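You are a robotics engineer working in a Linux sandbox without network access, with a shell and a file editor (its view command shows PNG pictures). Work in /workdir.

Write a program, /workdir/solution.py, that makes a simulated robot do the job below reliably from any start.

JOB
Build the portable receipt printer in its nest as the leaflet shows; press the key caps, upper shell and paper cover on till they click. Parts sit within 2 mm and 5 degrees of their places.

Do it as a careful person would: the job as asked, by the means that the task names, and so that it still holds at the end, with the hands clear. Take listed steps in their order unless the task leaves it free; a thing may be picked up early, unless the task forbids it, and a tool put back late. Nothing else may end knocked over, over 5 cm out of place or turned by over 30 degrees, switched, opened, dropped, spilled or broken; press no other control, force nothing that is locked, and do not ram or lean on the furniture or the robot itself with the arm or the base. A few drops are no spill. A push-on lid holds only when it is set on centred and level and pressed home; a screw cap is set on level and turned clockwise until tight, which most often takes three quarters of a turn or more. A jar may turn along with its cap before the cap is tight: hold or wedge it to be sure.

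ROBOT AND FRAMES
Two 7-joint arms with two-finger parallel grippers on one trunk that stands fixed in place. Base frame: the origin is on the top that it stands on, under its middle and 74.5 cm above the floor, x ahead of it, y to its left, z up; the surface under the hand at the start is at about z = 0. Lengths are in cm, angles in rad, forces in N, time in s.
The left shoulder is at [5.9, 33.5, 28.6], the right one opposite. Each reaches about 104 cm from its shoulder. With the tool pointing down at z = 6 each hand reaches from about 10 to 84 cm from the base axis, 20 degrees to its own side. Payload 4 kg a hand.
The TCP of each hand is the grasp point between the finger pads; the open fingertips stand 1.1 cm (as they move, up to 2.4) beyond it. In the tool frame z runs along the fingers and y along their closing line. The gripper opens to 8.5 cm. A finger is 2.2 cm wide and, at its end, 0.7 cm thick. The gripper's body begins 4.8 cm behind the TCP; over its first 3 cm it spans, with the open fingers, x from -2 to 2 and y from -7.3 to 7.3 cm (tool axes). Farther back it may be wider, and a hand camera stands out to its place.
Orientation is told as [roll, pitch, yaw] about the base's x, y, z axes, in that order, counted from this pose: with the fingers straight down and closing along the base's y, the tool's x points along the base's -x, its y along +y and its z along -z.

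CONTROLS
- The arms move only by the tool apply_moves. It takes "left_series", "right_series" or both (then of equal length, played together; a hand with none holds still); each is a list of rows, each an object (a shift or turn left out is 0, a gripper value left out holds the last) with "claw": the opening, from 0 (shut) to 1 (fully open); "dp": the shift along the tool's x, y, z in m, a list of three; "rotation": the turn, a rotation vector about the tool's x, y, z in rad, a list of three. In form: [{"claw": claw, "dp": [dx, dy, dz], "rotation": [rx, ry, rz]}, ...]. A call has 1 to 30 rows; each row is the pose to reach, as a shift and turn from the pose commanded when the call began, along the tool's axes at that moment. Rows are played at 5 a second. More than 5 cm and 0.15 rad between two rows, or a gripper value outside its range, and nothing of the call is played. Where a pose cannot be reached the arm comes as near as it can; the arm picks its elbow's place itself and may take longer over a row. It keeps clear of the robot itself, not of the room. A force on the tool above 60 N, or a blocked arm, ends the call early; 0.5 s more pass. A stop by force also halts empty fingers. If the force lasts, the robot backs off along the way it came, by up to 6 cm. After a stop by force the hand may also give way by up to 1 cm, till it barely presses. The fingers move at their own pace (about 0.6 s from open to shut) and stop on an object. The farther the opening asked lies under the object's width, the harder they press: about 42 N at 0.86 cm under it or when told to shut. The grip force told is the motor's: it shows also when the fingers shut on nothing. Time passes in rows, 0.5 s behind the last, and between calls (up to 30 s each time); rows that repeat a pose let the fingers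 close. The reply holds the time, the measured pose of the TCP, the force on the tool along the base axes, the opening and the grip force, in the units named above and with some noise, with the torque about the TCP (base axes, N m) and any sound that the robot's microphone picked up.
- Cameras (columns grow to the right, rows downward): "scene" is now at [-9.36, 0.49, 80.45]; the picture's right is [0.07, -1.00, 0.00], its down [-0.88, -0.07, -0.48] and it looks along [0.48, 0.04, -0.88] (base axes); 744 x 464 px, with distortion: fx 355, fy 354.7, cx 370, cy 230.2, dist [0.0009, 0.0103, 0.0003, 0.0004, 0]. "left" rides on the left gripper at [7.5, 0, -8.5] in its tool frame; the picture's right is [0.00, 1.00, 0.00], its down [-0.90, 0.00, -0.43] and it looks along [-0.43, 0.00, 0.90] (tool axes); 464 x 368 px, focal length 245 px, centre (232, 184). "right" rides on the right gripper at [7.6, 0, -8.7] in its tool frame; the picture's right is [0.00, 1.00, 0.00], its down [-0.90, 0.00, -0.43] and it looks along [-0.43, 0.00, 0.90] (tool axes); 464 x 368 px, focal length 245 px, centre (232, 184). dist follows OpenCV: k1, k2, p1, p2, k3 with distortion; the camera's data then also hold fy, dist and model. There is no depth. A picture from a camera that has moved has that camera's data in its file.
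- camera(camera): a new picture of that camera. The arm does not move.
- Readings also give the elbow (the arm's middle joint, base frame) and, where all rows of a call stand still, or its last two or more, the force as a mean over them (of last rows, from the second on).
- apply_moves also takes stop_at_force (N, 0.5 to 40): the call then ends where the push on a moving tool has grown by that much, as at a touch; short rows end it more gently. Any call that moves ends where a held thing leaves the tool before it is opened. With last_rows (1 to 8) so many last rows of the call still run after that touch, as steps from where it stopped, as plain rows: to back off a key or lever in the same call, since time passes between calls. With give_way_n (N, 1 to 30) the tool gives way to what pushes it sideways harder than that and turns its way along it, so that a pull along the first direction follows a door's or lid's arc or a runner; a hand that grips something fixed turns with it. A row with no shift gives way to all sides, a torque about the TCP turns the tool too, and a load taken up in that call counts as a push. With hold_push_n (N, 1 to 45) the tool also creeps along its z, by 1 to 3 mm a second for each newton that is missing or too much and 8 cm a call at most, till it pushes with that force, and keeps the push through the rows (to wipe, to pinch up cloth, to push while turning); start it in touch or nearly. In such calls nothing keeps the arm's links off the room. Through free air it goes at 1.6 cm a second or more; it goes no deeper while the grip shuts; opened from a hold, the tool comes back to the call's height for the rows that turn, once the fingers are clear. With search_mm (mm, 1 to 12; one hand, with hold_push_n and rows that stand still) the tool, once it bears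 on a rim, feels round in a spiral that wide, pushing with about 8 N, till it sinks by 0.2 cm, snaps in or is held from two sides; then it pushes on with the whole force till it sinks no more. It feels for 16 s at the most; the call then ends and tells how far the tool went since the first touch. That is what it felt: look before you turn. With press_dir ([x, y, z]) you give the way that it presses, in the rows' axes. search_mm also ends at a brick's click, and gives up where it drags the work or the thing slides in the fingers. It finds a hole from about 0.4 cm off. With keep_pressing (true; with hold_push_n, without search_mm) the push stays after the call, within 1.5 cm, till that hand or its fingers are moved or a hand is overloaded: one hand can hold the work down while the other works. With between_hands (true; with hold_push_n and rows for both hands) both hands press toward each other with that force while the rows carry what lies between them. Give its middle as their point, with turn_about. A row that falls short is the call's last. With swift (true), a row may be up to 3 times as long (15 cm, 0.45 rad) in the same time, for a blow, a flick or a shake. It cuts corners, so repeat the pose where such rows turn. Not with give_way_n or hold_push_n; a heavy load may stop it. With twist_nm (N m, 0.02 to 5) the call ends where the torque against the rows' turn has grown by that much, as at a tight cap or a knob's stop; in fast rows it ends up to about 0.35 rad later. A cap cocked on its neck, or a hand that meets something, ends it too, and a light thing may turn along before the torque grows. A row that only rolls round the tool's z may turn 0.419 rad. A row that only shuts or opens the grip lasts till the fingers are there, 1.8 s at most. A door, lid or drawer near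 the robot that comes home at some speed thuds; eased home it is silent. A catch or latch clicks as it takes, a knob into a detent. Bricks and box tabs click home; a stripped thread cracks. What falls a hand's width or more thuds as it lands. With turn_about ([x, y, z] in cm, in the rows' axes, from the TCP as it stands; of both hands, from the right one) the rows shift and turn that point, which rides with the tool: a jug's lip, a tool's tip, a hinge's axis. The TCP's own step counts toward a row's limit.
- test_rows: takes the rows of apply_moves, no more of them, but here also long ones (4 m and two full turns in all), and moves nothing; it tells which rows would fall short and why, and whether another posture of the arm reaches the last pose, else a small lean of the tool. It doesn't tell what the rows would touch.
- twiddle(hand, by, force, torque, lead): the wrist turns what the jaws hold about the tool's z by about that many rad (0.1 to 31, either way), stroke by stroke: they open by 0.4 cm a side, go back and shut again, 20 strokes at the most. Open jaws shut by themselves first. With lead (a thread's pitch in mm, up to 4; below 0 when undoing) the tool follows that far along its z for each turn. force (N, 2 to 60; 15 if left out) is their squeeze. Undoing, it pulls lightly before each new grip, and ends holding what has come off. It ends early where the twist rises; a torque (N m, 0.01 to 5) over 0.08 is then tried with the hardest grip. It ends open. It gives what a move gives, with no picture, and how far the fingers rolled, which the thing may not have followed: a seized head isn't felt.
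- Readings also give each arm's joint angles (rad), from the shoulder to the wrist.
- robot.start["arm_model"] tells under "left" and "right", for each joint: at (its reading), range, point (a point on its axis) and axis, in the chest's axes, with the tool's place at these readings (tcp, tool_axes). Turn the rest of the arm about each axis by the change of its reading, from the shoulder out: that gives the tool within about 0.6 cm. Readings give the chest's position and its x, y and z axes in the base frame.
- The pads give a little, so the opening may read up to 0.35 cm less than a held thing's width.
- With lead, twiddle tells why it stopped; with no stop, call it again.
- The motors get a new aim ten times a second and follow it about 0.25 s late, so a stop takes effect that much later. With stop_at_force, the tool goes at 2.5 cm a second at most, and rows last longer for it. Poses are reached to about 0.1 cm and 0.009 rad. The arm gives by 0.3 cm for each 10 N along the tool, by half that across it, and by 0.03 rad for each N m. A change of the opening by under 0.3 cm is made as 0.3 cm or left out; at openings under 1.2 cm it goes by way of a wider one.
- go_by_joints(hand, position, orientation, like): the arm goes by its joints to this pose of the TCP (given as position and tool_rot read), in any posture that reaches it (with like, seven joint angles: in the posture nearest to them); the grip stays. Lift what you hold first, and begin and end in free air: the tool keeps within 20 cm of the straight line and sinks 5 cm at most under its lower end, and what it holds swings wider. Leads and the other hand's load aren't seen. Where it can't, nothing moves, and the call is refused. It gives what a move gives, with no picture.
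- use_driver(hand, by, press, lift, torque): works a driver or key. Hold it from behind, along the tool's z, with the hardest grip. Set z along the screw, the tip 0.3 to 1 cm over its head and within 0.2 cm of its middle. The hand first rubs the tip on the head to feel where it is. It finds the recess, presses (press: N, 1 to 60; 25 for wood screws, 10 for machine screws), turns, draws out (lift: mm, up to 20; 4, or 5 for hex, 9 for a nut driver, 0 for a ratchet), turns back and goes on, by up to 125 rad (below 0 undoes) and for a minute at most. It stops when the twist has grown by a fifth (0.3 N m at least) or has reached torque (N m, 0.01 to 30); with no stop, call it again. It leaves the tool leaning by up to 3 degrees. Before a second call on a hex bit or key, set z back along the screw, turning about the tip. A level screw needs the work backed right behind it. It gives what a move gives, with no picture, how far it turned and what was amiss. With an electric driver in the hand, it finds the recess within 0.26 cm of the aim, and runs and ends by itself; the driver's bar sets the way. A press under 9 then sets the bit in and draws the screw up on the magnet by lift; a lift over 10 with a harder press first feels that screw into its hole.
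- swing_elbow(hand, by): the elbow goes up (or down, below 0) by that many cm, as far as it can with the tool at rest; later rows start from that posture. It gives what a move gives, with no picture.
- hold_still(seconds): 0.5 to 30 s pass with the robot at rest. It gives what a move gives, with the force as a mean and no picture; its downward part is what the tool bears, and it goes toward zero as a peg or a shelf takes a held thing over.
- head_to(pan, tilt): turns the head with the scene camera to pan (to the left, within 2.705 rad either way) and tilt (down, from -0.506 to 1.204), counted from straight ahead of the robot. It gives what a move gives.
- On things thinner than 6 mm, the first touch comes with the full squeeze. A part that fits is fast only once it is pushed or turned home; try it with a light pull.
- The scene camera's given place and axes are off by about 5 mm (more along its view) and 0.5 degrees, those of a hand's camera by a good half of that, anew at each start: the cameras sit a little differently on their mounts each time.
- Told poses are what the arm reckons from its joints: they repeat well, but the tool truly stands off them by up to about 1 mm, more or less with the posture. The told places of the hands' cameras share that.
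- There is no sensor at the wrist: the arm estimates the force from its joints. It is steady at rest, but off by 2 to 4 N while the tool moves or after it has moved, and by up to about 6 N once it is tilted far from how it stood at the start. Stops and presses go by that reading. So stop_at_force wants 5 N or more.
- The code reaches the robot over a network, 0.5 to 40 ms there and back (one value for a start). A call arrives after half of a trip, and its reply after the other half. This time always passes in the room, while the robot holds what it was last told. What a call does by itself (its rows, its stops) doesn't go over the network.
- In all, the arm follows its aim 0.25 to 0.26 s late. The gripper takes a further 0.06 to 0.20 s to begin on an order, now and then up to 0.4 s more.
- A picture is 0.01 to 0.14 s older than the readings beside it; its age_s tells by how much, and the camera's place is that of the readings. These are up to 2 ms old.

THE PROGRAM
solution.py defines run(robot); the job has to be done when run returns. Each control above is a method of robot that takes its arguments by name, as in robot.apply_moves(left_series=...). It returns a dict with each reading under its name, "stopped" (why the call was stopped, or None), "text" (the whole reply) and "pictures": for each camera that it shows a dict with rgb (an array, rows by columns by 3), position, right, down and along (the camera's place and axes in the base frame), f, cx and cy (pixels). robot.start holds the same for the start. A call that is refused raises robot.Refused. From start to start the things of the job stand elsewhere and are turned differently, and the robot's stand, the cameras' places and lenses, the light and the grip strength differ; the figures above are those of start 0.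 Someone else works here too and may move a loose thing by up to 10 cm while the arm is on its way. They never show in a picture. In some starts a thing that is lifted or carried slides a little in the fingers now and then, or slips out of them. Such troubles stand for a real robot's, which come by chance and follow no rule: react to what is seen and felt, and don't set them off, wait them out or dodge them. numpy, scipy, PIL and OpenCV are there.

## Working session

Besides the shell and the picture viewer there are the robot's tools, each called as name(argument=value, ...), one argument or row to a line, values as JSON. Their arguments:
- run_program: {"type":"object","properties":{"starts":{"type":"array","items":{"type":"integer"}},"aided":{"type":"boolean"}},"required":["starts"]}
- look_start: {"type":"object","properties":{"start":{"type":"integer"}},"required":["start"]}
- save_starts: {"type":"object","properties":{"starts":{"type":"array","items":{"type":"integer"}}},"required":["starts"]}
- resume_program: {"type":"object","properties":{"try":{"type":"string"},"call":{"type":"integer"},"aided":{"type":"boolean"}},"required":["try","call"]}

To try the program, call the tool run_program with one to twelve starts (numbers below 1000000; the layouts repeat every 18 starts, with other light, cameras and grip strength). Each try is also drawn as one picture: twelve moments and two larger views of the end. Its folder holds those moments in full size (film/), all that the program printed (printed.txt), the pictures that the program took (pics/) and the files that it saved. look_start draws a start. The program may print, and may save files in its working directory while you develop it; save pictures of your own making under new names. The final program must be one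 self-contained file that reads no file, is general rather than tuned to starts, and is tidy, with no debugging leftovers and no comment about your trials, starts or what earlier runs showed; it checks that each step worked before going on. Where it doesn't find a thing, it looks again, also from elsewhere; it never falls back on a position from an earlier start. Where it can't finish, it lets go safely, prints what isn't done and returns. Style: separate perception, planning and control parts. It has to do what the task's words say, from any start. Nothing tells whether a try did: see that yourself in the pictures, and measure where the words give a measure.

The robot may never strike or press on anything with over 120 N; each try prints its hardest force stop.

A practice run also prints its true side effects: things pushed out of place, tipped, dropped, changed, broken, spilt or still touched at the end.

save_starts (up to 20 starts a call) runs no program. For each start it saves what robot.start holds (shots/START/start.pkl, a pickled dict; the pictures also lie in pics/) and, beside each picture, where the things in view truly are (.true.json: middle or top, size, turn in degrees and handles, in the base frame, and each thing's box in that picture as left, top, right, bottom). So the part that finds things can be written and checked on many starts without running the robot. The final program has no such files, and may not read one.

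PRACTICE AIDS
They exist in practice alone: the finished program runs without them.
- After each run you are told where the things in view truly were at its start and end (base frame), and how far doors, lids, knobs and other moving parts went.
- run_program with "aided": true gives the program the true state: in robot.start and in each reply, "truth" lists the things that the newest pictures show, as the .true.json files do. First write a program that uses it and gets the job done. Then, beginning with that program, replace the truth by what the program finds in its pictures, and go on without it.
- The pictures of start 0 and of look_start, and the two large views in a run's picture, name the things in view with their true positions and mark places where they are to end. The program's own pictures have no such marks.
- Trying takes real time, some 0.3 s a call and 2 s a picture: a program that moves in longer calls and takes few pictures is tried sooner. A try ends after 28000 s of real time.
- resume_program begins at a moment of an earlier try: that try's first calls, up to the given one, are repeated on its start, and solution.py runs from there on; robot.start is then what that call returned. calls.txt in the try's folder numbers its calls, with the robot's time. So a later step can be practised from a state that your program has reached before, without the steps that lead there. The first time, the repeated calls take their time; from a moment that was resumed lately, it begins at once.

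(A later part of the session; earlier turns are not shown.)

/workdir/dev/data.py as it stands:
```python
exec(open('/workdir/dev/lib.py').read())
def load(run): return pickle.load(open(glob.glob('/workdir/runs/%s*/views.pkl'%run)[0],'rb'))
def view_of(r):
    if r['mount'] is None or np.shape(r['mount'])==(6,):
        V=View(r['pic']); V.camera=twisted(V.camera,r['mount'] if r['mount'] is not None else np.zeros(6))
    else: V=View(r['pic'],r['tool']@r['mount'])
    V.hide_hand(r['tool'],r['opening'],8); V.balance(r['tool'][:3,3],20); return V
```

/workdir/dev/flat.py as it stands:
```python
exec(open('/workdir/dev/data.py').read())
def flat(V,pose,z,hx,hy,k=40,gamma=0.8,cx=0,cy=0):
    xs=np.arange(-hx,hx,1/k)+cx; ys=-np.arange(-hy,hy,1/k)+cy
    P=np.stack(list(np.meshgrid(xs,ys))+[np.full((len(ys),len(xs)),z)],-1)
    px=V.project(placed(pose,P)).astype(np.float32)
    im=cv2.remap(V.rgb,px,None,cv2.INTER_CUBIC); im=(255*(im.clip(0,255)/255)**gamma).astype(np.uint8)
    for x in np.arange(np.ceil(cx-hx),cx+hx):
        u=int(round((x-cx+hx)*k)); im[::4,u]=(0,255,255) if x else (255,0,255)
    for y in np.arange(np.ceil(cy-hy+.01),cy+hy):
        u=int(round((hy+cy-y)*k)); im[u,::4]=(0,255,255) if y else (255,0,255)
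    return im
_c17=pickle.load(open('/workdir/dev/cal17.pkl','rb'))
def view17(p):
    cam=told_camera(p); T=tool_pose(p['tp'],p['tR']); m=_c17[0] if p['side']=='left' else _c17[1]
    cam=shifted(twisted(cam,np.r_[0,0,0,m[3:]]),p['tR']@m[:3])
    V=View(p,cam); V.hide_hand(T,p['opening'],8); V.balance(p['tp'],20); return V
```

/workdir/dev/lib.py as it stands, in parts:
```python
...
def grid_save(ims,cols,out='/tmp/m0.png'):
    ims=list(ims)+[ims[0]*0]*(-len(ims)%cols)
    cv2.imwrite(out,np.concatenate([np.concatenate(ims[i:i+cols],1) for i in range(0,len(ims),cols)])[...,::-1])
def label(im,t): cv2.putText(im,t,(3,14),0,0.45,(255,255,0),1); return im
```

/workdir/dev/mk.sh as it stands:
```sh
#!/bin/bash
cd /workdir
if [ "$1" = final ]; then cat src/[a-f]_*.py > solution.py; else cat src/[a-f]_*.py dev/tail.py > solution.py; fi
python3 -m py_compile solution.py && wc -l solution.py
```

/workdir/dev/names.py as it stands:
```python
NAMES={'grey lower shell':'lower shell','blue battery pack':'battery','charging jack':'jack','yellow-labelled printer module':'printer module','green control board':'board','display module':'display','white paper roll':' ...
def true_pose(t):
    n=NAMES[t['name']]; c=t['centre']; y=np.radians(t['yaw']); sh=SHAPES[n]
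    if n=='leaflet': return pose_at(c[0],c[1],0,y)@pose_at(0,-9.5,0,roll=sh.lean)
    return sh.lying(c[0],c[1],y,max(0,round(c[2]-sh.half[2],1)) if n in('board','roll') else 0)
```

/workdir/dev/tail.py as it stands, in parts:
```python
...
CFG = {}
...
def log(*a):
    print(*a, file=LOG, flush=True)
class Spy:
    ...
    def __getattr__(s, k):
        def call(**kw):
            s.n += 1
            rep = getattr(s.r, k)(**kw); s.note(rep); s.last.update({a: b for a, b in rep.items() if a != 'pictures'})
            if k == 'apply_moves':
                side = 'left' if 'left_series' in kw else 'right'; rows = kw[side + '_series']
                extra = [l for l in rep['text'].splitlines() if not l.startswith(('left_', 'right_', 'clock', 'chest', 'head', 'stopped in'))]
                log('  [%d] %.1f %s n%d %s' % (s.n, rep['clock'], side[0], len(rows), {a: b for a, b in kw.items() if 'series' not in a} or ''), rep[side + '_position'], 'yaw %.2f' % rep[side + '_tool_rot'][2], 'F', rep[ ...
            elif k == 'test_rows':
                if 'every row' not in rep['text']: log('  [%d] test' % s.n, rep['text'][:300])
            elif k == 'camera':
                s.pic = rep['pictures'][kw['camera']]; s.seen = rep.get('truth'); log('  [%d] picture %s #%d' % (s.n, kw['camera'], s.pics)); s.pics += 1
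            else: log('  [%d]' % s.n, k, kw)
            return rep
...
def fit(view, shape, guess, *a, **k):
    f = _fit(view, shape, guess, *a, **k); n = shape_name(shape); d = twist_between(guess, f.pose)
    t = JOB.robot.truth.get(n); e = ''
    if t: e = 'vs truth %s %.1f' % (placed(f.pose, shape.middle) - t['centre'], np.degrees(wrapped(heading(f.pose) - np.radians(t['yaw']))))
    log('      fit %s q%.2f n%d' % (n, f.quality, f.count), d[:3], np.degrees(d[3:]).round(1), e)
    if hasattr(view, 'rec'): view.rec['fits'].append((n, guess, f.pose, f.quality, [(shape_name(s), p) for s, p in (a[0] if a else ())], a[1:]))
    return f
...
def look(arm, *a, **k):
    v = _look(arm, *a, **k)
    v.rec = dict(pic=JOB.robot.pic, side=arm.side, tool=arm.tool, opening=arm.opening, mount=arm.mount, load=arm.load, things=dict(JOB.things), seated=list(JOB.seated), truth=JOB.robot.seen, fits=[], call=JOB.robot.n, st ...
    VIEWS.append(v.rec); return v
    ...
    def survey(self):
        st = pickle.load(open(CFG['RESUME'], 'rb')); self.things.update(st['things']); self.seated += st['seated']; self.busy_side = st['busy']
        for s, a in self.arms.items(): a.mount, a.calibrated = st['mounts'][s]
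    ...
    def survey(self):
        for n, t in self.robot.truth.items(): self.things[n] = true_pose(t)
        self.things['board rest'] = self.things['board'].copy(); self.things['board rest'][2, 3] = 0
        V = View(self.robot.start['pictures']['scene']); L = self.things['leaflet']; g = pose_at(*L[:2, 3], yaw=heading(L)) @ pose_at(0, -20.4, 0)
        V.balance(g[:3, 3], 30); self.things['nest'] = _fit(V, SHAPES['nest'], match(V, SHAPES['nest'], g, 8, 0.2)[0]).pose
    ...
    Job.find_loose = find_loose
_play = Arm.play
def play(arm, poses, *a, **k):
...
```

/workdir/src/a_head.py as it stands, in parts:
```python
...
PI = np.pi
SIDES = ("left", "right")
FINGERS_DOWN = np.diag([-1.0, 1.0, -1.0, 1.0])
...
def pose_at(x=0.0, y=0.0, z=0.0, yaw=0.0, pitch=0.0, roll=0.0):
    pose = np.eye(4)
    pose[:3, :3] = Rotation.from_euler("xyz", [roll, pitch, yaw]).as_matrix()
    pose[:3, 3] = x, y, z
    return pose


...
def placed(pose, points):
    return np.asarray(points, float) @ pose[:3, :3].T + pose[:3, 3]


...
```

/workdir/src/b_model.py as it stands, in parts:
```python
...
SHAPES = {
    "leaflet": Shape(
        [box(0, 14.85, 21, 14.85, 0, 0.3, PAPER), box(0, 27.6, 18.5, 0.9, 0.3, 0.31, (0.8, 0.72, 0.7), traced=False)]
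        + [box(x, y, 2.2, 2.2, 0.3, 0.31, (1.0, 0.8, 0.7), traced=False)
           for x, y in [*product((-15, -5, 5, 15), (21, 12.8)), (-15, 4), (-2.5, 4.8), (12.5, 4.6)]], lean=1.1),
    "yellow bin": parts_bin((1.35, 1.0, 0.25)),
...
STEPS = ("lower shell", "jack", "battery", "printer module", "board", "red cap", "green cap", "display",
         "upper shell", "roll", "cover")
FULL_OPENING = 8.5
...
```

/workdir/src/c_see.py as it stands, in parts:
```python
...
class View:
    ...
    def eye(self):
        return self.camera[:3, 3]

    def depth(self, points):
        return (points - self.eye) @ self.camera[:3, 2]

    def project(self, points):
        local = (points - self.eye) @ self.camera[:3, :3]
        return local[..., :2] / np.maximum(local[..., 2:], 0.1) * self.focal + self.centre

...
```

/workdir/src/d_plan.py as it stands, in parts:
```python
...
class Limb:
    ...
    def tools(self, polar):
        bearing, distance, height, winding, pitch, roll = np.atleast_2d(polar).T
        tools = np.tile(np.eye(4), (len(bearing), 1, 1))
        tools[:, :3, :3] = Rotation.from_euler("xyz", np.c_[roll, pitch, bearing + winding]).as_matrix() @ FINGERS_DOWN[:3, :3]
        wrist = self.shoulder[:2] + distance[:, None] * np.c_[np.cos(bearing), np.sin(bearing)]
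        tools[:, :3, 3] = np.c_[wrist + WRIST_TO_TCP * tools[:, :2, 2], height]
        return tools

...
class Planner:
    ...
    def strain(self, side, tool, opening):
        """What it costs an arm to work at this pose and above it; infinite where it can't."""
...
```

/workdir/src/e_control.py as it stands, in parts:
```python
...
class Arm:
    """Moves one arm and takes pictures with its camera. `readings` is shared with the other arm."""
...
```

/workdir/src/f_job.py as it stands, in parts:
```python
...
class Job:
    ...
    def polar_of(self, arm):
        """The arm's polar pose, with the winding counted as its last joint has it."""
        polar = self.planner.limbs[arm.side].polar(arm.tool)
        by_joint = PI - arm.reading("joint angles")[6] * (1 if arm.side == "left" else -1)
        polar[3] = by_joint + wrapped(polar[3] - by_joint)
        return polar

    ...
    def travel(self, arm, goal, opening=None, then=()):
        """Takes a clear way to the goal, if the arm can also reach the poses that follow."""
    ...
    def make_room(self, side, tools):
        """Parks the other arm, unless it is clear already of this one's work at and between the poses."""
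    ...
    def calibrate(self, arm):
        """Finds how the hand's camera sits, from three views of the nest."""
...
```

```bash
cd /workdir && python3 - <<'E'
exec(open('/workdir/dev/flat.py').read())
for run in ('012_start12','012_start15','011_start1','009_start1'):
  v=load(run); print(run, v[0]['pic']['f'])
  for i,r in enumerate(v):
    if not r['fits'] or r['load']: continue
    n,g,p,q,o,_=r['fits'][0]
    if n=='nest' or n in r['seated']: continue
    V=view_of(r)
    f=fit(V,SHAPES[n],p,[(SHAPES[a],b) for a,b in o],np.array([0.3,0.3,0.5,0.002,0.002,0.04]))
    t=[t for t in r['truth'] if NAMES[t['name']]==n]
    print('  ',i,n,'q%.2f -> %.2f'%(q,f.quality),t and placed(f.pose,SHAPES[n].middle)-t[0]['centre'], 'age',r['pic']['age_s'], 'cam z %.1f'%V.eye[2])
E
for r in runs/009_start1 runs/011_start1 runs/012_start12 runs/012_start15; do echo $r; grep -A4 "^take" $r/log.txt | grep -E "^take| n2 " | sed -E 's/.*( o [0-9.]+).*/\1/' | cut -c1-60 | paste - - ; done
```

```text
012_start12 245.3
   3 lower shell q0.77 -> 0.77 [-0.014 -0.073 -0.186] age 0.037 cam z 17.8
   6 jack q0.88 -> 0.88 [-0.068 -0.019  0.063] age 0.044 cam z 17.9
   9 battery q0.66 -> 0.93 [-0.098  0.225 -0.564] age 0.035 cam z 17.9
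   12 printer module q0.66 -> 0.72 [-0.069 -0.168  0.241] age 0.043 cam z 18.0
   15 board q0.60 -> 0.71 [ 0.072 -0.029  0.224] age 0.036 cam z 17.8
   18 red cap q0.89 -> 0.89 [-0.004 -0.005  0.008] age 0.049 cam z 17.8
   21 green cap q0.84 -> 0.84 [ 0.06  -0.032  0.085] age 0.019 cam z 17.9
   24 display q0.73 -> 0.91 [0.029 0.219 0.425] age 0.042 cam z 15.7
   25 display q0.64 -> 0.91 [0.01  0.285 0.348] age 0.018 cam z 13.2
   26 display q0.77 -> 0.91 [0.078 0.14  0.465] age 0.03 cam z 17.9
   29 upper shell q0.41 -> 0.98 [ 0.208 -0.006  0.508] age 0.038 cam z 17.8
   32 roll q0.75 -> 0.58 [-0.031  0.     0.137] age 0.038 cam z 17.8
   38 cover q0.84 -> 0.89 [0.288 0.401 0.164] age 0.045 cam z 18.2
012_start15 245.3
   3 lower shell q0.75 -> 0.74 [-0.015 -0.035 -0.107] age 0.052 cam z 18.0
   9 jack q0.81 -> 0.81 [-0.122 -0.097  0.246] age 0.044 cam z 17.9
   12 battery q0.52 -> 0.72 [-0.132  0.071 -0.775] age 0.029 cam z 17.8
011_start1 245.3
   0 jack q0.56 -> 0.62 [-0.026 -0.349  0.193] age 0.109 cam z 17.6
   3 battery q0.62 -> 0.93 [-0.156 -0.214 -0.399] age 0.111 cam z 17.8
   6 printer module q0.55 -> 0.57 [-0.055 -0.351  0.295] age 0.131 cam z 17.6
   9 board q0.57 -> 0.74 [-0.114 -0.255  0.245] age 0.126 cam z 17.6
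   12 red cap q0.79 -> 0.89 [ 0.209 -0.253 -0.428] age 0.117 cam z 17.5
   15 green cap q0.84 -> 0.84 [-0.012  0.177 -0.134] age 0.119 cam z 17.7
   18 display q0.82 -> 0.91 [0.246 0.082 0.423] age 0.141 cam z 17.6
   21 upper shell q0.41 -> 0.98 [0.328 0.199 0.515] age 0.14 cam z 17.8
   24 roll q0.62 -> 0.67 [-0.025 -0.152  0.032] age 0.114 cam z 17.4
   27 cover q0.68 -> 0.89 [0.128 0.048 0.326] age 0.124 cam z 17.5
009_start1 245.3
   6 lower shell q0.22 -> 0.25 [-0.61  -4.618 -0.087] age 0.125 cam z 17.6
   7 lower shell q0.19 -> 0.20 [ 0.709 -1.176 -0.239] age 0.107 cam z 17.6
   8 lower shell q0.42 -> 0.76 [ 0.041 -0.148 -0.173] age 0.136 cam z 17.6
   9 lower shell q0.66 -> 0.63 [ 0.079 -0.123 -0.176] age 0.121 cam z 17.6
   10 lower shell q0.71 -> 0.70 [ 0.076 -0.113 -0.153] age 0.122 cam z 17.6
   13 jack q0.44 -> 0.50 [-0.026 -1.115  0.101] age 0.136 cam z 17.6
   16 battery q0.55 -> 0.93 [-0.087 -0.156 -0.393] age 0.111 cam z 17.6
   19 printer module q0.12 -> 0.27 [-0.048  0.221 -0.347] age 0.136 cam z 17.7
runs/009_start1
take lower shell left cost 1.5 grip [-4.28 -2.1   1.12  0.  	take jack left cost 2.7 grip [-0.45  0.    0.55  1.57  1.3 ]
take battery left cost 3.0 grip [0.   0.   1.15 1.57 3.7 ] o	take printer module left cost 0.7 grip [0.   0.6  2.35 0.   
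runs/011_start1
take jack left cost 2.8 grip [-0.45  0.    0.55  1.57  1.3 ]	 o 1.33
take battery left cost 3.1 grip [0.   0.   1.15 1.57 3.7 ] o	 o 3.67
take printer module left cost 0.7 grip [0.   0.6  2.35 0.   	 o 7.13
take board left cost 1.6 grip [ 0.    0.   -0.35  0.    7.6 	 o 7.6
take red cap left cost 1.7 grip [0.   0.   0.55 0.   1.3 ] o	 o 1.3
take green cap right cost 1.7 grip [0.   0.   0.55 0.   1.3 	 o 1.3
take display right cost 2.7 grip [0.  0.  0.6 0.  3.4] open 	 o 3.38
take upper shell right cost 1.5 grip [0.   3.5  1.92 0.   6.	 o 6.48
take roll right cost 2.8 grip [0.  0.  2.3 0.  5.7] open 7.5	 o 5.69
take cover right cost 1.5 grip [0.  0.  0.4 0.  7. ] open 8.	 o 7.06
runs/012_start12
take lower shell left cost 0.7 grip [ 4.28 -2.1   1.12  0.  	 o 0.24
take jack left cost 3.2 grip [-0.45  0.    0.55  1.57  1.3 ]	 o 1.32
take battery left cost 3.9 grip [0.   0.   1.15 1.57 3.7 ] o	 o 3.68
take printer module left cost 1.0 grip [0.   0.6  2.35 0.   	 o 7.12
take board left cost 1.6 grip [ 0.    0.   -0.35  0.    7.6 	 o 7.6
take red cap left cost 1.8 grip [0.   0.   0.55 0.   1.3 ] o	 o 1.28
take green cap left cost 2.1 grip [0.   0.5  0.55 0.   1.3 ]	 o 1.32
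take display left cost 10.2 grip [0.  0.  0.6 0.  3.4] open 	 o 3.4
take display left cost 2.4 grip [0.  0.  0.6 0.  3.4] open 5	 o 3.4
take upper shell left cost 1.5 grip [0.   3.5  1.92 0.   6.4	 o 6.48
take roll left cost 2.3 grip [0.  0.  2.3 0.  5.7] open 7.5 	 o 5.68
take cover right cost 1.2 grip [0.  0.  0.4 0.  7. ] open 8.	 o 7.04
runs/012_start15
take lower shell left cost 0.6 grip [ 4.28 -2.1   1.12  0.  	 o 0.24
take jack right cost 3.0 grip [-0.45  0.    0.55  1.57  1.3 	 o 1.31
take battery right cost 2.9 grip [0.   0.   1.15 1.57 3.7 ] 	 o 2.8
```

```bash
cd /workdir && python3 - <<'E'
s=open('dev/tail.py').read()
s=s.replace("""extra = [l for l in rep['text'].splitlines() if not l.startswith(('left_', 'right_', 'clock', 'chest', 'head', 'stopped in'))]""",
"""extra = [l for l in rep['text'].splitlines() if not l.startswith(('left_', 'right_', 'clock', 'chest', 'head', 'stopped in')) and 'joints allow a turn' not in l]""")
s=s.replace("_play = Arm.play","""if CFG.get('COLLECT'):
    def collect(self):
        self.survey(); rng = np.random.default_rng(int(abs(self.things['jack'][0, 3]) * 10))
        SC = []
        names = list(STEPS) + ['cradle', 'nest']
        def best(n):
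            c = placed(self.things[n], SHAPES[n].middle)
            return min(SIDES, key=lambda s: abs(np.linalg.norm(c[:2] - self.planner.limbs[s].shoulder[:2]) - 38))
        for side in SIDES:
            arm, limb = self.arms[side], self.planner.limbs[side]
            self.calibrate(arm)
            for n in [n for n in names if n in self.things and (best(n) == side or n == 'nest')]:
                self.step = n
                ws = [1.0, 2.1, 3.1, 4.2, 5.3][::1 if self.polar_of(arm)[3] < PI else -1]
                for k, w in enumerate(ws):
                    if n in self.robot.truth and n != 'leaflet': self.things[n] = true_pose(self.robot.truth[n])
                    c = placed(self.things[n], SHAPES[n].middle)
                    polar = limb.polar(pose_at(*c[:2], 12) @ FINGERS_DOWN)
                    tool = limb.tools(np.r_[polar[:2], (9, 9, 15, 9, 9)[k], w, 0, 0])[0] @ pose_at(-(0, 5, 0, 0, 4)[k] + rng.normal(0, 0.5), rng.normal(0, 1.2))
                    if not np.isfinite(self.planner.strain(side, tool, 8.5)): continue
                    try:
                        self.make_room(side, [tool])
                        if self.travel(arm, tool, FULL_OPENING): arm.look()
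                    except Trouble as t: log('trouble', t)
    Job.run = collect
_play = Arm.play""")
open('dev/tail.py','w').write(s)
E
printf 'TRUTH=True\nCOLLECT=True\n' > dev/cfg.py; dev/mk.sh
```

```text
1348 solution.py
```

run_program(
  starts=[19,21,24,27],
  aided=true,
)

```text
start 19: the program ran to its end; ended at 202 s after 230 calls; force stops 0; side effects: none; picture: runs/013_start19/film.png
truly, at the start (base frame, cm): grey lower shell middle [26.1, 28.8, 1.4], turned 129.0 degrees; blue battery pack middle [26.1, 48.3, 1.0], turned 12.0 degrees; charging jack middle [19.1, 7.5, 0.6], turned -90.0 degrees; yellow-labelled printer module middle [53.4, 38.2, 1.6], turned 156.0 degrees; green control board middle [43.4, 21.0, 1.9], turned -80.0 degrees; display module middle [44.0, 10.8, 0.6], turned -108.0 degrees; white paper roll middle [29.7, -24.7, 1.5], turned -10.0 degrees; green key cap middle [18.6, 17.1, 0.6], turned 8.0 degrees; red key cap middle [24.4, -12.0, 0.6], turned 125.0 degrees; orange upper shell middle [39.9, -2.9, 1.3], turned -83.0 degrees; smoked paper cover middle [19.5, 0.3, 0.6], turned -113.0 degrees; roll cradle middle [31.8, -16.0, 0.6], turned -90.0 degrees; leaflet middle [62.9, 10.1, 13.3], turned -91.0 degrees; board rest middle [43.4, 21.0, 0.7], turned -80.0 degrees; black parts bin middle [65.8, -39.0, 3.8], turned -90.0 degrees
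truly, at the end (base frame, cm): grey lower shell middle [26.1, 28.8, 1.4], turned 129.0 degrees; blue battery pack middle [26.1, 48.3, 1.0], turned 12.0 degrees; charging jack middle [19.1, 7.5, 0.6], turned -90.0 degrees; yellow-labelled printer module middle [53.4, 38.2, 1.6], turned 156.0 degrees; green control board middle [43.4, 21.0, 1.9], turned -80.0 degrees; display module middle [44.0, 10.8, 0.6], turned -108.0 degrees; white paper roll middle [29.7, -24.7, 1.5], turned -10.0 degrees; green key cap middle [18.6, 17.1, 0.6], turned 8.0 degrees; red key cap middle [24.4, -12.0, 0.6], turned 125.0 degrees; orange upper shell middle [39.9, -2.9, 1.3], turned -83.0 degrees; smoked paper cover middle [19.5, 0.3, 0.6], turned -113.0 degrees; roll cradle middle [31.8, -16.0, 0.6], turned -90.0 degrees; leaflet middle [62.9, 10.1, 13.3], turned -91.0 degrees
left [ 0.2   0.14  0.11 -0.01  0.   -0.  ] 0.8114754098360656 [31.78 11.03 -0.  ]
right [-0.06  0.07 -0.15 -0.    0.    0.  ] 0.8446215139442231 [31.8  11.04 -0.  ]

start 21: the program ran to its end; ended at 80 s after 104 calls; force stops 0; side effects: none; picture: runs/013_start21/film.png
truly, at the start (base frame, cm): grey lower shell middle [22.8, 10.5, 1.4], turned 101.0 degrees; blue battery pack middle [16.3, 26.3, 1.0], turned 115.0 degrees; charging jack middle [21.7, 34.4, 0.6], turned -82.0 degrees; yellow-labelled printer module middle [41.8, 33.3, 1.6], turned 149.0 degrees; green control board middle [38.3, 10.5, 1.9], turned -93.0 degrees; display module middle [39.3, -8.3, 0.6], turned 163.0 degrees; white paper roll middle [17.8, -37.3, 1.5], turned 78.0 degrees; green key cap middle [0.0, -13.3, 0.6], turned 83.0 degrees; red key cap middle [17.3, -9.1, 0.6], turned 48.0 degrees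; orange upper shell middle [26.6, -17.3, 1.3], turned -86.0 degrees; smoked paper cover middle [42.7, -32.8, 0.6], turned 63.0 degrees; leaflet middle [57.4, 2.8, 13.3], turned -91.0 degrees; board rest middle [38.3, 10.5, 0.7], turned -93.0 degrees; roll cradle middle [26.8, -31.0, 0.6], turned -90.0 degrees; yellow parts bin middle [60.8, 48.0, 3.8], turned -90.0 degrees
truly, at the end (base frame, cm): grey lower shell middle [22.8, 10.5, 1.4], turned 101.0 degrees; blue battery pack middle [16.3, 26.3, 1.0], turned 115.0 degrees; charging jack middle [21.7, 34.4, 0.6], turned -82.0 degrees; yellow-labelled printer module middle [41.8, 33.3, 1.6], turned 149.0 degrees; green control board middle [38.3, 10.5, 1.9], turned -93.0 degrees; display module middle [39.3, -8.3, 0.6], turned 163.0 degrees; white paper roll middle [17.8, -37.3, 1.5], turned 78.0 degrees; green key cap middle [0.0, -13.3, 0.6], turned 83.0 degrees; red key cap middle [17.3, -9.1, 0.6], turned 48.0 degrees; orange upper shell middle [26.6, -17.3, 1.3], turned -86.0 degrees; smoked paper cover middle [42.7, -32.8, 0.6], turned 63.0 degrees; board rest middle [38.3, 10.5, 0.7], turned -93.0 degrees; roll cradle middle [26.8, -31.0, 0.6], turned -90.0 degrees; leaflet middle [57.4, 2.8, 13.3], turned -91.0 degrees; black parts bin middle [60.8, -54.0, 3.8], turned -90.0 degrees; yellow parts bin middle [60.8, 48.0, 3.8], turned -90.0 degrees
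left [ 0.18 -0.03  0.22 -0.    0.    0.  ] 0.8204081632653061 [26.79 -3.98  0.  ]
Traceback (most recent call last):
  File "solution.py", line 1344, in run
    try: JOB.run()
         ~~~~~~~^^
  File "solution.py", line 1317, in collect
    self.calibrate(arm)
    ~~~~~~~~~~~~~~^^^^^
  File "solution.py", line 1276, in g
    try: return f(self, *a, **k)
                ~^^^^^^^^^^^^^^^
  File "solution.py", line 1086, in calibrate
    twist, found = calibrate(views, SHAPES["nest"], nest, self.around("nest"))
                   ~~~~~~~~~^^^^^^^^^^^^^^^^^^^^^^^^^^^^^^^^^^^^^^^^^^^^^^^^^^
  File "solution.py", line 627, in calibrate
    rows, offsets = np.concatenate(rows), np.concatenate(offsets)
                    ~~~~~~~~~~~~~~^^^^^^
ValueError: need at least one array to concatenate

start 24: the program ran to its end; ended at 190 s after 220 calls; force stops 0; side effects: none; picture: runs/013_start24/film.png
truly, at the start (base frame, cm): grey lower shell middle [22.6, 16.5, 1.4], turned -171.0 degrees; blue battery pack middle [35.0, 23.4, 1.0], turned 58.0 degrees; charging jack middle [15.5, 27.9, 0.6], turned 143.0 degrees; yellow-labelled printer module middle [43.8, 33.3, 1.6], turned -131.0 degrees; green control board middle [40.4, 11.5, 1.9], turned -77.0 degrees; display module middle [28.4, -14.0, 0.6], turned -1.0 degrees; white paper roll middle [24.3, -21.5, 1.5], turned 32.0 degrees; green key cap middle [33.6, -32.3, 0.6], turned 31.0 degrees; red key cap middle [38.3, -27.4, 0.6], turned 29.0 degrees; orange upper shell middle [39.9, -12.4, 1.3], turned -103.0 degrees; smoked paper cover middle [48.7, -31.7, 0.6], turned -73.0 degrees; leaflet middle [62.0, 0.7, 13.3], turned -87.0 degrees; roll cradle middle [31.8, -26.0, 0.6], turned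 -90.0 degrees; black parts bin middle [65.8, -49.0, 3.8], turned -90.0 degrees
truly, at the end (base frame, cm): grey lower shell middle [22.6, 16.5, 1.4], turned -171.0 degrees; blue battery pack middle [35.0, 23.4, 1.0], turned 58.0 degrees; charging jack middle [15.5, 27.9, 0.6], turned 143.0 degrees; yellow-labelled printer module middle [43.8, 33.3, 1.6], turned -131.0 degrees; green control board middle [40.4, 11.5, 1.9], turned -77.0 degrees; display module middle [28.4, -14.0, 0.6], turned -1.0 degrees; white paper roll middle [24.3, -21.5, 1.5], turned 32.0 degrees; red key cap middle [40.3, -21.9, 0.6], turned 26.0 degrees; orange upper shell middle [39.9, -12.4, 1.3], turned -103.0 degrees; smoked paper cover middle [48.7, -31.7, 0.6], turned -73.0 degrees; leaflet middle [62.0, 0.7, 13.3], turned -87.0 degrees; roll cradle middle [31.8, -26.0, 0.6], turned -90.0 degrees
left [-0.18 -0.24  0.32 -0.01  0.    0.  ] 0.8122448979591836 [31.81  0.91 -0.  ]
right [-0.19  0.07 -0.48 -0.    0.    0.  ] 0.824 [31.73  0.95 -0.  ]

start 27: the program ran to its end; ended at 199 s after 220 calls; force stops 0; side effects: none; picture: runs/013_start27/film.png
truly, at the start (base frame, cm): grey lower shell middle [28.1, 24.6, 1.4], turned -84.0 degrees; blue battery pack middle [21.8, 44.0, 1.0], turned 172.0 degrees; charging jack middle [16.3, 19.4, 0.6], turned -54.0 degrees; yellow-labelled printer module middle [26.2, 36.1, 1.6], turned 172.0 degrees; green control board middle [45.2, 29.8, 1.9], turned -105.0 degrees; display module middle [26.3, -19.0, 0.6], turned -125.0 degrees; white paper roll middle [15.2, 5.4, 1.5], turned 121.0 degrees; green key cap middle [23.6, -9.0, 0.6], turned 145.0 degrees; red key cap middle [24.9, 2.2, 0.6], turned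 64.0 degrees; orange upper shell middle [38.8, -4.1, 1.3], turned 112.0 degrees; smoked paper cover middle [45.9, -20.4, 0.6], turned -128.0 degrees; leaflet middle [61.2, 12.1, 13.3], turned -89.0 degrees; roll cradle middle [31.8, -16.0, 0.6], turned -90.0 degrees; yellow parts bin middle [65.8, 63.0, 3.8], turned -90.0 degrees
truly, at the end (base frame, cm): grey lower shell middle [28.1, 24.6, 1.4], turned -84.0 degrees; blue battery pack middle [21.8, 44.0, 1.0], turned 172.0 degrees; charging jack middle [16.3, 19.4, 0.6], turned -54.0 degrees; yellow-labelled printer module middle [26.2, 36.1, 1.6], turned 172.0 degrees; green control board middle [45.2, 29.8, 1.9], turned -105.0 degrees; display module middle [26.3, -19.0, 0.6], turned -125.0 degrees; white paper roll middle [15.2, 5.4, 1.5], turned 121.0 degrees; green key cap middle [23.6, -9.0, 0.6], turned 145.0 degrees; red key cap middle [24.9, 2.2, 0.6], turned 64.0 degrees; orange upper shell middle [38.8, -4.1, 1.3], turned 112.0 degrees; smoked paper cover middle [45.9, -20.4, 0.6], turned -128.0 degrees; board rest middle [45.2, 29.8, 0.7], turned -105.0 degrees; leaflet middle [61.2, 12.1, 13.3], turned -89.0 degrees; roll cradle middle [31.8, -16.0, 0.6], turned -90.0 degrees
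left [ 0.09 -0.   -0.15 -0.   -0.01 -0.  ] 0.8307086614173228 [31.78 10.99 -0.  ]
right [ 0.01  0.13 -0.16 -0.01  0.   -0.  ] 0.8286852589641435 [31.8 11.  -0. ]
```

```bash
cd /workdir; ls runs; for r in runs/013*; do tail -1 $r/log.txt; done
```

```text
002_start5
003_start0
004_start4
005_start15
006_start15
007_start17
008_start15
009_start1
010_start1
011_start1
012_start12
012_start15
013_start19
013_start21
013_start24
013_start27
END seated [] clock 201.6 pics 72
END seated [] clock 79.7 pics 27
END seated [] clock 190.3 pics 70
END seated [] clock 199.1 pics 66
```

```bash
cd /workdir && grep -n "calibrate right" -B8 -A14 runs/013_start21/log.txt | cut -c1-330
```

```text
87-        err [-0.03 -0.01 -0.01] [ 0.23  0.11 -0.04]
88-  [81] picture left #24
89-  [83] 74.8 l n9  [28.01, -4.35, 8.98] yaw 1.04 F [0.5, -3.1, -1.8] o 8.51 j3 -0.3 j7 0.8  
90-        err [-0.03 -0.   -0.02] [-0.17 -0.11  0.08]
91-  [84] picture left #25
92-  [86] 77.3 l n10  [30.91, -2.82, 9.01] yaw -0.06 F [-1.0, -1.5, -0.8] o 8.51 j3 -0.6 j7 1.8  
93-        err [0.01 0.05 0.01] [ 0.11  0.11 -0.04]
94-  [87] picture left #26
95:calibrate right
96-park left 
97-  [89] 79.7 l n9  [33.35, 27.46, 18.03] yaw 0.80 F [0.7, -4.3, -0.5] o 8.51 j3 -0.5 j7 2.0  
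98-        err [-0.09  0.02  0.03] [ 0.    0.   -0.06]
99-  [90] test right hand would fall short: row 12 (row 12: joint 1 at its end (1 is at the shoulder); short by 4.4 cm and 0.087 rad; another posture of the arm reaches the last pose)
100-  [91] test right hand would fall short: row 11, 12 (row 11: joint 1 at its end (1 is at the shoulder); short by 2.3 cm and 0.0 rad; another posture of the arm reaches the last pose)
101-  [92] test right hand would fall short: row 14, 15, 16 (row 14: joint 1 at its end (1 is at the shoulder); short by 1.5 cm and 0.035 rad; another posture of the arm reaches the last pose)
102-  [93] test right hand would fall short: row 15 (row 15: joint 1 at its end (1 is at the shoulder); short by 4.3 cm and 0.122 rad; another posture of the arm reaches the last pose)
103-  [94] test right hand would fall short: row 14, 15, 16, 17, 18, 19, 20, 21, 22 (row 14: joint 1 at its end (1 is at the shoulder); short by 4.3 cm and 0.157 rad; another posture of the arm reaches the last pose)
104-  [95] test right hand would fall short: row 11 (row 11: joint 1 at its end (1 is at the shoulder); short by 2.0 cm and 0.017 rad; another posture of the arm reaches the last pose)
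105-  [96] test right hand would fall short: row 12 (row 12: joint 1 at its end (1 is at the shoulder); short by 2.7 cm and 0.0 rad; another posture of the arm reaches the last pose)
106-  [97] test right hand would fall short: row 15 (row 15: joint 1 at its end (1 is at the shoulder); short by 2.2 cm and 0.017 rad; another posture of the arm reaches the last pose)
107-  [98] test right hand would fall short: row 28 (row 28: joint 1 at its end (1 is at the shoulder); short by 2.0 cm and 0.052 rad; another posture of the arm reaches the last pose)
108-  [99] test right hand would fall short: row 20, 21, 22, 23, 24, 25, 26 (row 20: joint 1 at its end (1 is at the shoulder); short by 0.6 cm and 0.017 rad; another posture of the arm reaches the last pose)
109-  [100] test right hand would fall short: row 17, 18 (row 17: joint 1 at its end (1 is at the shoulder); short by 1.3 cm and 0.052 rad; another posture of the arm reaches the last pose)
```

```bash
cd /workdir && sed -n 1,8p runs/013_start21/log.txt | cut -c1-200; sed -n '/^calibrate right/,$p' runs/013_start21/log.txt | grep -v test | head -8| cut -c1-200; python3 - <<'E'
import pickle,numpy as np
s=pickle.load(open('shots/3/start.pkl','rb'))
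for side in ('left','right'):
    m=s['arm_model'][side]; print(side, s[side+'_position'], s[side+'_joint angles'], np.round(m['range'],2).tolist()); print(np.round(m['point'],1).tolist()); print(np.round(m['axis'],2).tolist())
print(s['head pan, tilt'], s['chest axes'])
E
cat dev/kin0.py; cat runs/013_start21/calls.txt | head -3 | cut -c1-200
```

```text
calibrate left
  [2] 2.7 l n9  [27.87, -3.93, 9.47] yaw 0.36 F [1.4, -1.8, -0.3] o 8.51 j3 -0.5 j7 1.4  
        err [-0.01  0.01 -0.03] [ 0.    0.   -0.06]
  [3] picture left #0
park right 
  [5] 5.7 r n12  [31.75, -43.92, 17.95] yaw -1.40 F [-0.9, 0.5, 0.2] o 8.51 j3 1.6 j7 1.5  
        err [-0.04 -0.02 -0.05] [-0.17  0.11 -0.11]
  [7] 9.0 l n14  [27.89, -4.01, 17.01] yaw 2.10 F [1.1, -3.3, -0.4] o 8.51 j3 -0.0 j7 -0.0  
calibrate right
park left 
  [89] 79.7 l n9  [33.35, 27.46, 18.03] yaw 0.80 F [0.7, -4.3, -0.5] o 8.51 j3 -0.5 j7 2.0  
        err [-0.09  0.02  0.03] [ 0.    0.   -0.06]
Traceback (most recent call last):
  File "solution.py", line 1344, in run
    try: JOB.run()
         ~~~~~~~^^
left [43.22, 15.68, 27.15] [-0.049, 0.351, -0.661, 1.63, 0.225, 1.239, 2.485] [[-3.05, 3.05], [-2.2, 2.2], [-3.05, 3.05], [0.03, 2.53], [-3.05, 3.05], [-2.04, 2.04], [-3.05, 3.05]]
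[[6.0, 33.0, -12.8], [6.0, 33.5, 0.0], [13.2, 34.5, 19.8], [20.0, 34.4, 39.6], [35.3, 21.8, 33.0], [43.2, 15.7, 29.5], [43.2, 15.7, 12.8]]
[[0.0, 0.0, -1.0], [-0.05, 1.0, 0.0], [0.34, 0.02, 0.94], [0.54, 0.82, -0.21], [0.75, -0.58, -0.33], [0.61, 0.79, -0.0], [-0.0, -0.0, -1.0]]
right [44.56, -31.17, 27.16] [-0.845, 0.728, -1.578, 1.693, 0.73, 1.484, 2.325] [[-3.05, 3.05], [-2.2, 2.2], [-3.05, 3.05], [0.03, 2.53], [-3.05, 3.05], [-2.04, 2.04], [-3.05, 3.05]]
[[6.0, -33.0, -12.8], [5.6, -33.4, 0.0], [14.4, -44.2, 15.7], [23.4, -54.4, 31.8], [37.3, -38.9, 30.5], [44.6, -31.3, 29.5], [44.6, -31.2, 12.8]]
[[0.0, 0.0, 1.0], [0.75, 0.66, 0.0], [-0.44, 0.5, -0.75], [-0.5, 0.55, 0.67], [-0.69, -0.72, 0.09], [-0.73, 0.69, 0.0], [0.0, -0.0, 1.0]]
[0.288, 1.063] [[1.0, 0.0004, 0.0], [-0.0004, 1.0, 0.0], [0.0, 0.0, 1.0]]
def skew(a):
    return np.array([[0,-a[2],a[1]],[a[2],0,-a[0]],[-a[1],a[0],0.]])
class Chain:
    def __init__(s,start,side):
        m=start['arm_model'][side]
        C=np.array(start['chest axes']).T; c=np.array(start['chest position'])
        s.at=np.array(m['at']); s.lim=np.array(m['range'])
        s.pt=np.array(m['point'])@C.T+c; ax=np.array(m['axis'])@C.T; s.ax=ax/np.linalg.norm(ax,axis=1)[:,None]
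        s.tcp=C@np.array(m['tcp'])+c; s.Rt=Rot.from_matrix(C@np.array(m['tool_axes']).T).as_matrix()
        s.K=[skew(a) for a in s.ax]
    def fk(s,q):
        q=np.atleast_2d(q); n=len(q)
        R=np.broadcast_to(np.eye(3),(n,3,3)); t=np.zeros((n,3)); P=[];A=[]
        for i in range(7):
            P.append(R@s.pt[i]+t); A.append(R@s.ax[i])
            d=(q[:,i]-s.at[i])[:,None,None]; K=s.K[i]
            Ri=np.eye(3)+np.sin(d)*K+(1-np.cos(d))*(K@K)
            R=R@Ri; t=P[-1]-R@s.pt[i]
        return R@s.tcp+t, R@s.Rt, np.stack(P,1), np.stack(A,1)
    def ik(s,p,R,q,it=40,margin=0.08):
        q=np.array(np.atleast_2d(q),float)
        for _ in range(it):
            x,Rx,P,A=s.fk(q)
            e=np.concatenate([(p-x)/30,Rot.from_matrix(R@Rx.transpose(0,2,1)).as_rotvec()],1)
            J=np.concatenate([np.cross(A,x[:,None]-P)/30,A],2).transpose(0,2,1)
            dq=(J.transpose(0,2,1)@np.linalg.solve(J@J.transpose(0,2,1)+1e-3*np.eye(6),e[...,None]))[...,0]
            dq*=np.minimum(1,0.5/np.maximum(1e-9,np.abs(dq).max(1)))[:,None]
            q=np.clip(q+dq,s.lim[:,0]+margin,s.lim[:,1]-margin)
        return q,np.linalg.norm(e,axis=1)<2e-3
1 0.4 s test_rows
2 2.7 s apply_moves
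3 2.7 s camera
```

```bash
cd /workdir && cat > dev/crops.py <<'E'
exec(open('/workdir/dev/data.py').read())
def crop(r,n,size=420,k=1.15,pose=None):
    V=view_of(r); sh=SHAPES[n]; pose=r['things'][n] if pose is None else pose
    c=placed(pose,sh.middle); u,w=V.project(c); half=max(1.4,np.linalg.norm(sh.half)*k); k=size/(2*half*V.focal[0]/V.depth(c))
    return cv2.warpAffine((255*(V.rgb/255.)**0.75).astype(np.uint8),np.array([[k,0,size/2-k*u],[0,k,size/2-k*w]]),(size,size),flags=cv2.INTER_CUBIC)
if __name__=='__main__' and len(sys.argv)>2:
    v=load(sys.argv[1]); ims=[]
    for n in sys.argv[2:]:
        rs=[(i,r) for i,r in enumerate(v) if r['step']==n][:5]
        ims+=[label(crop(r,n,380),str(i)) for i,r in rs]+[np.zeros((380,380,3),np.uint8)]*(5-len(rs))
    grid_save(ims,5)
E
python3 dev/crops.py 013_start19 "upper shell" cover display
```

```text
(no output)
```

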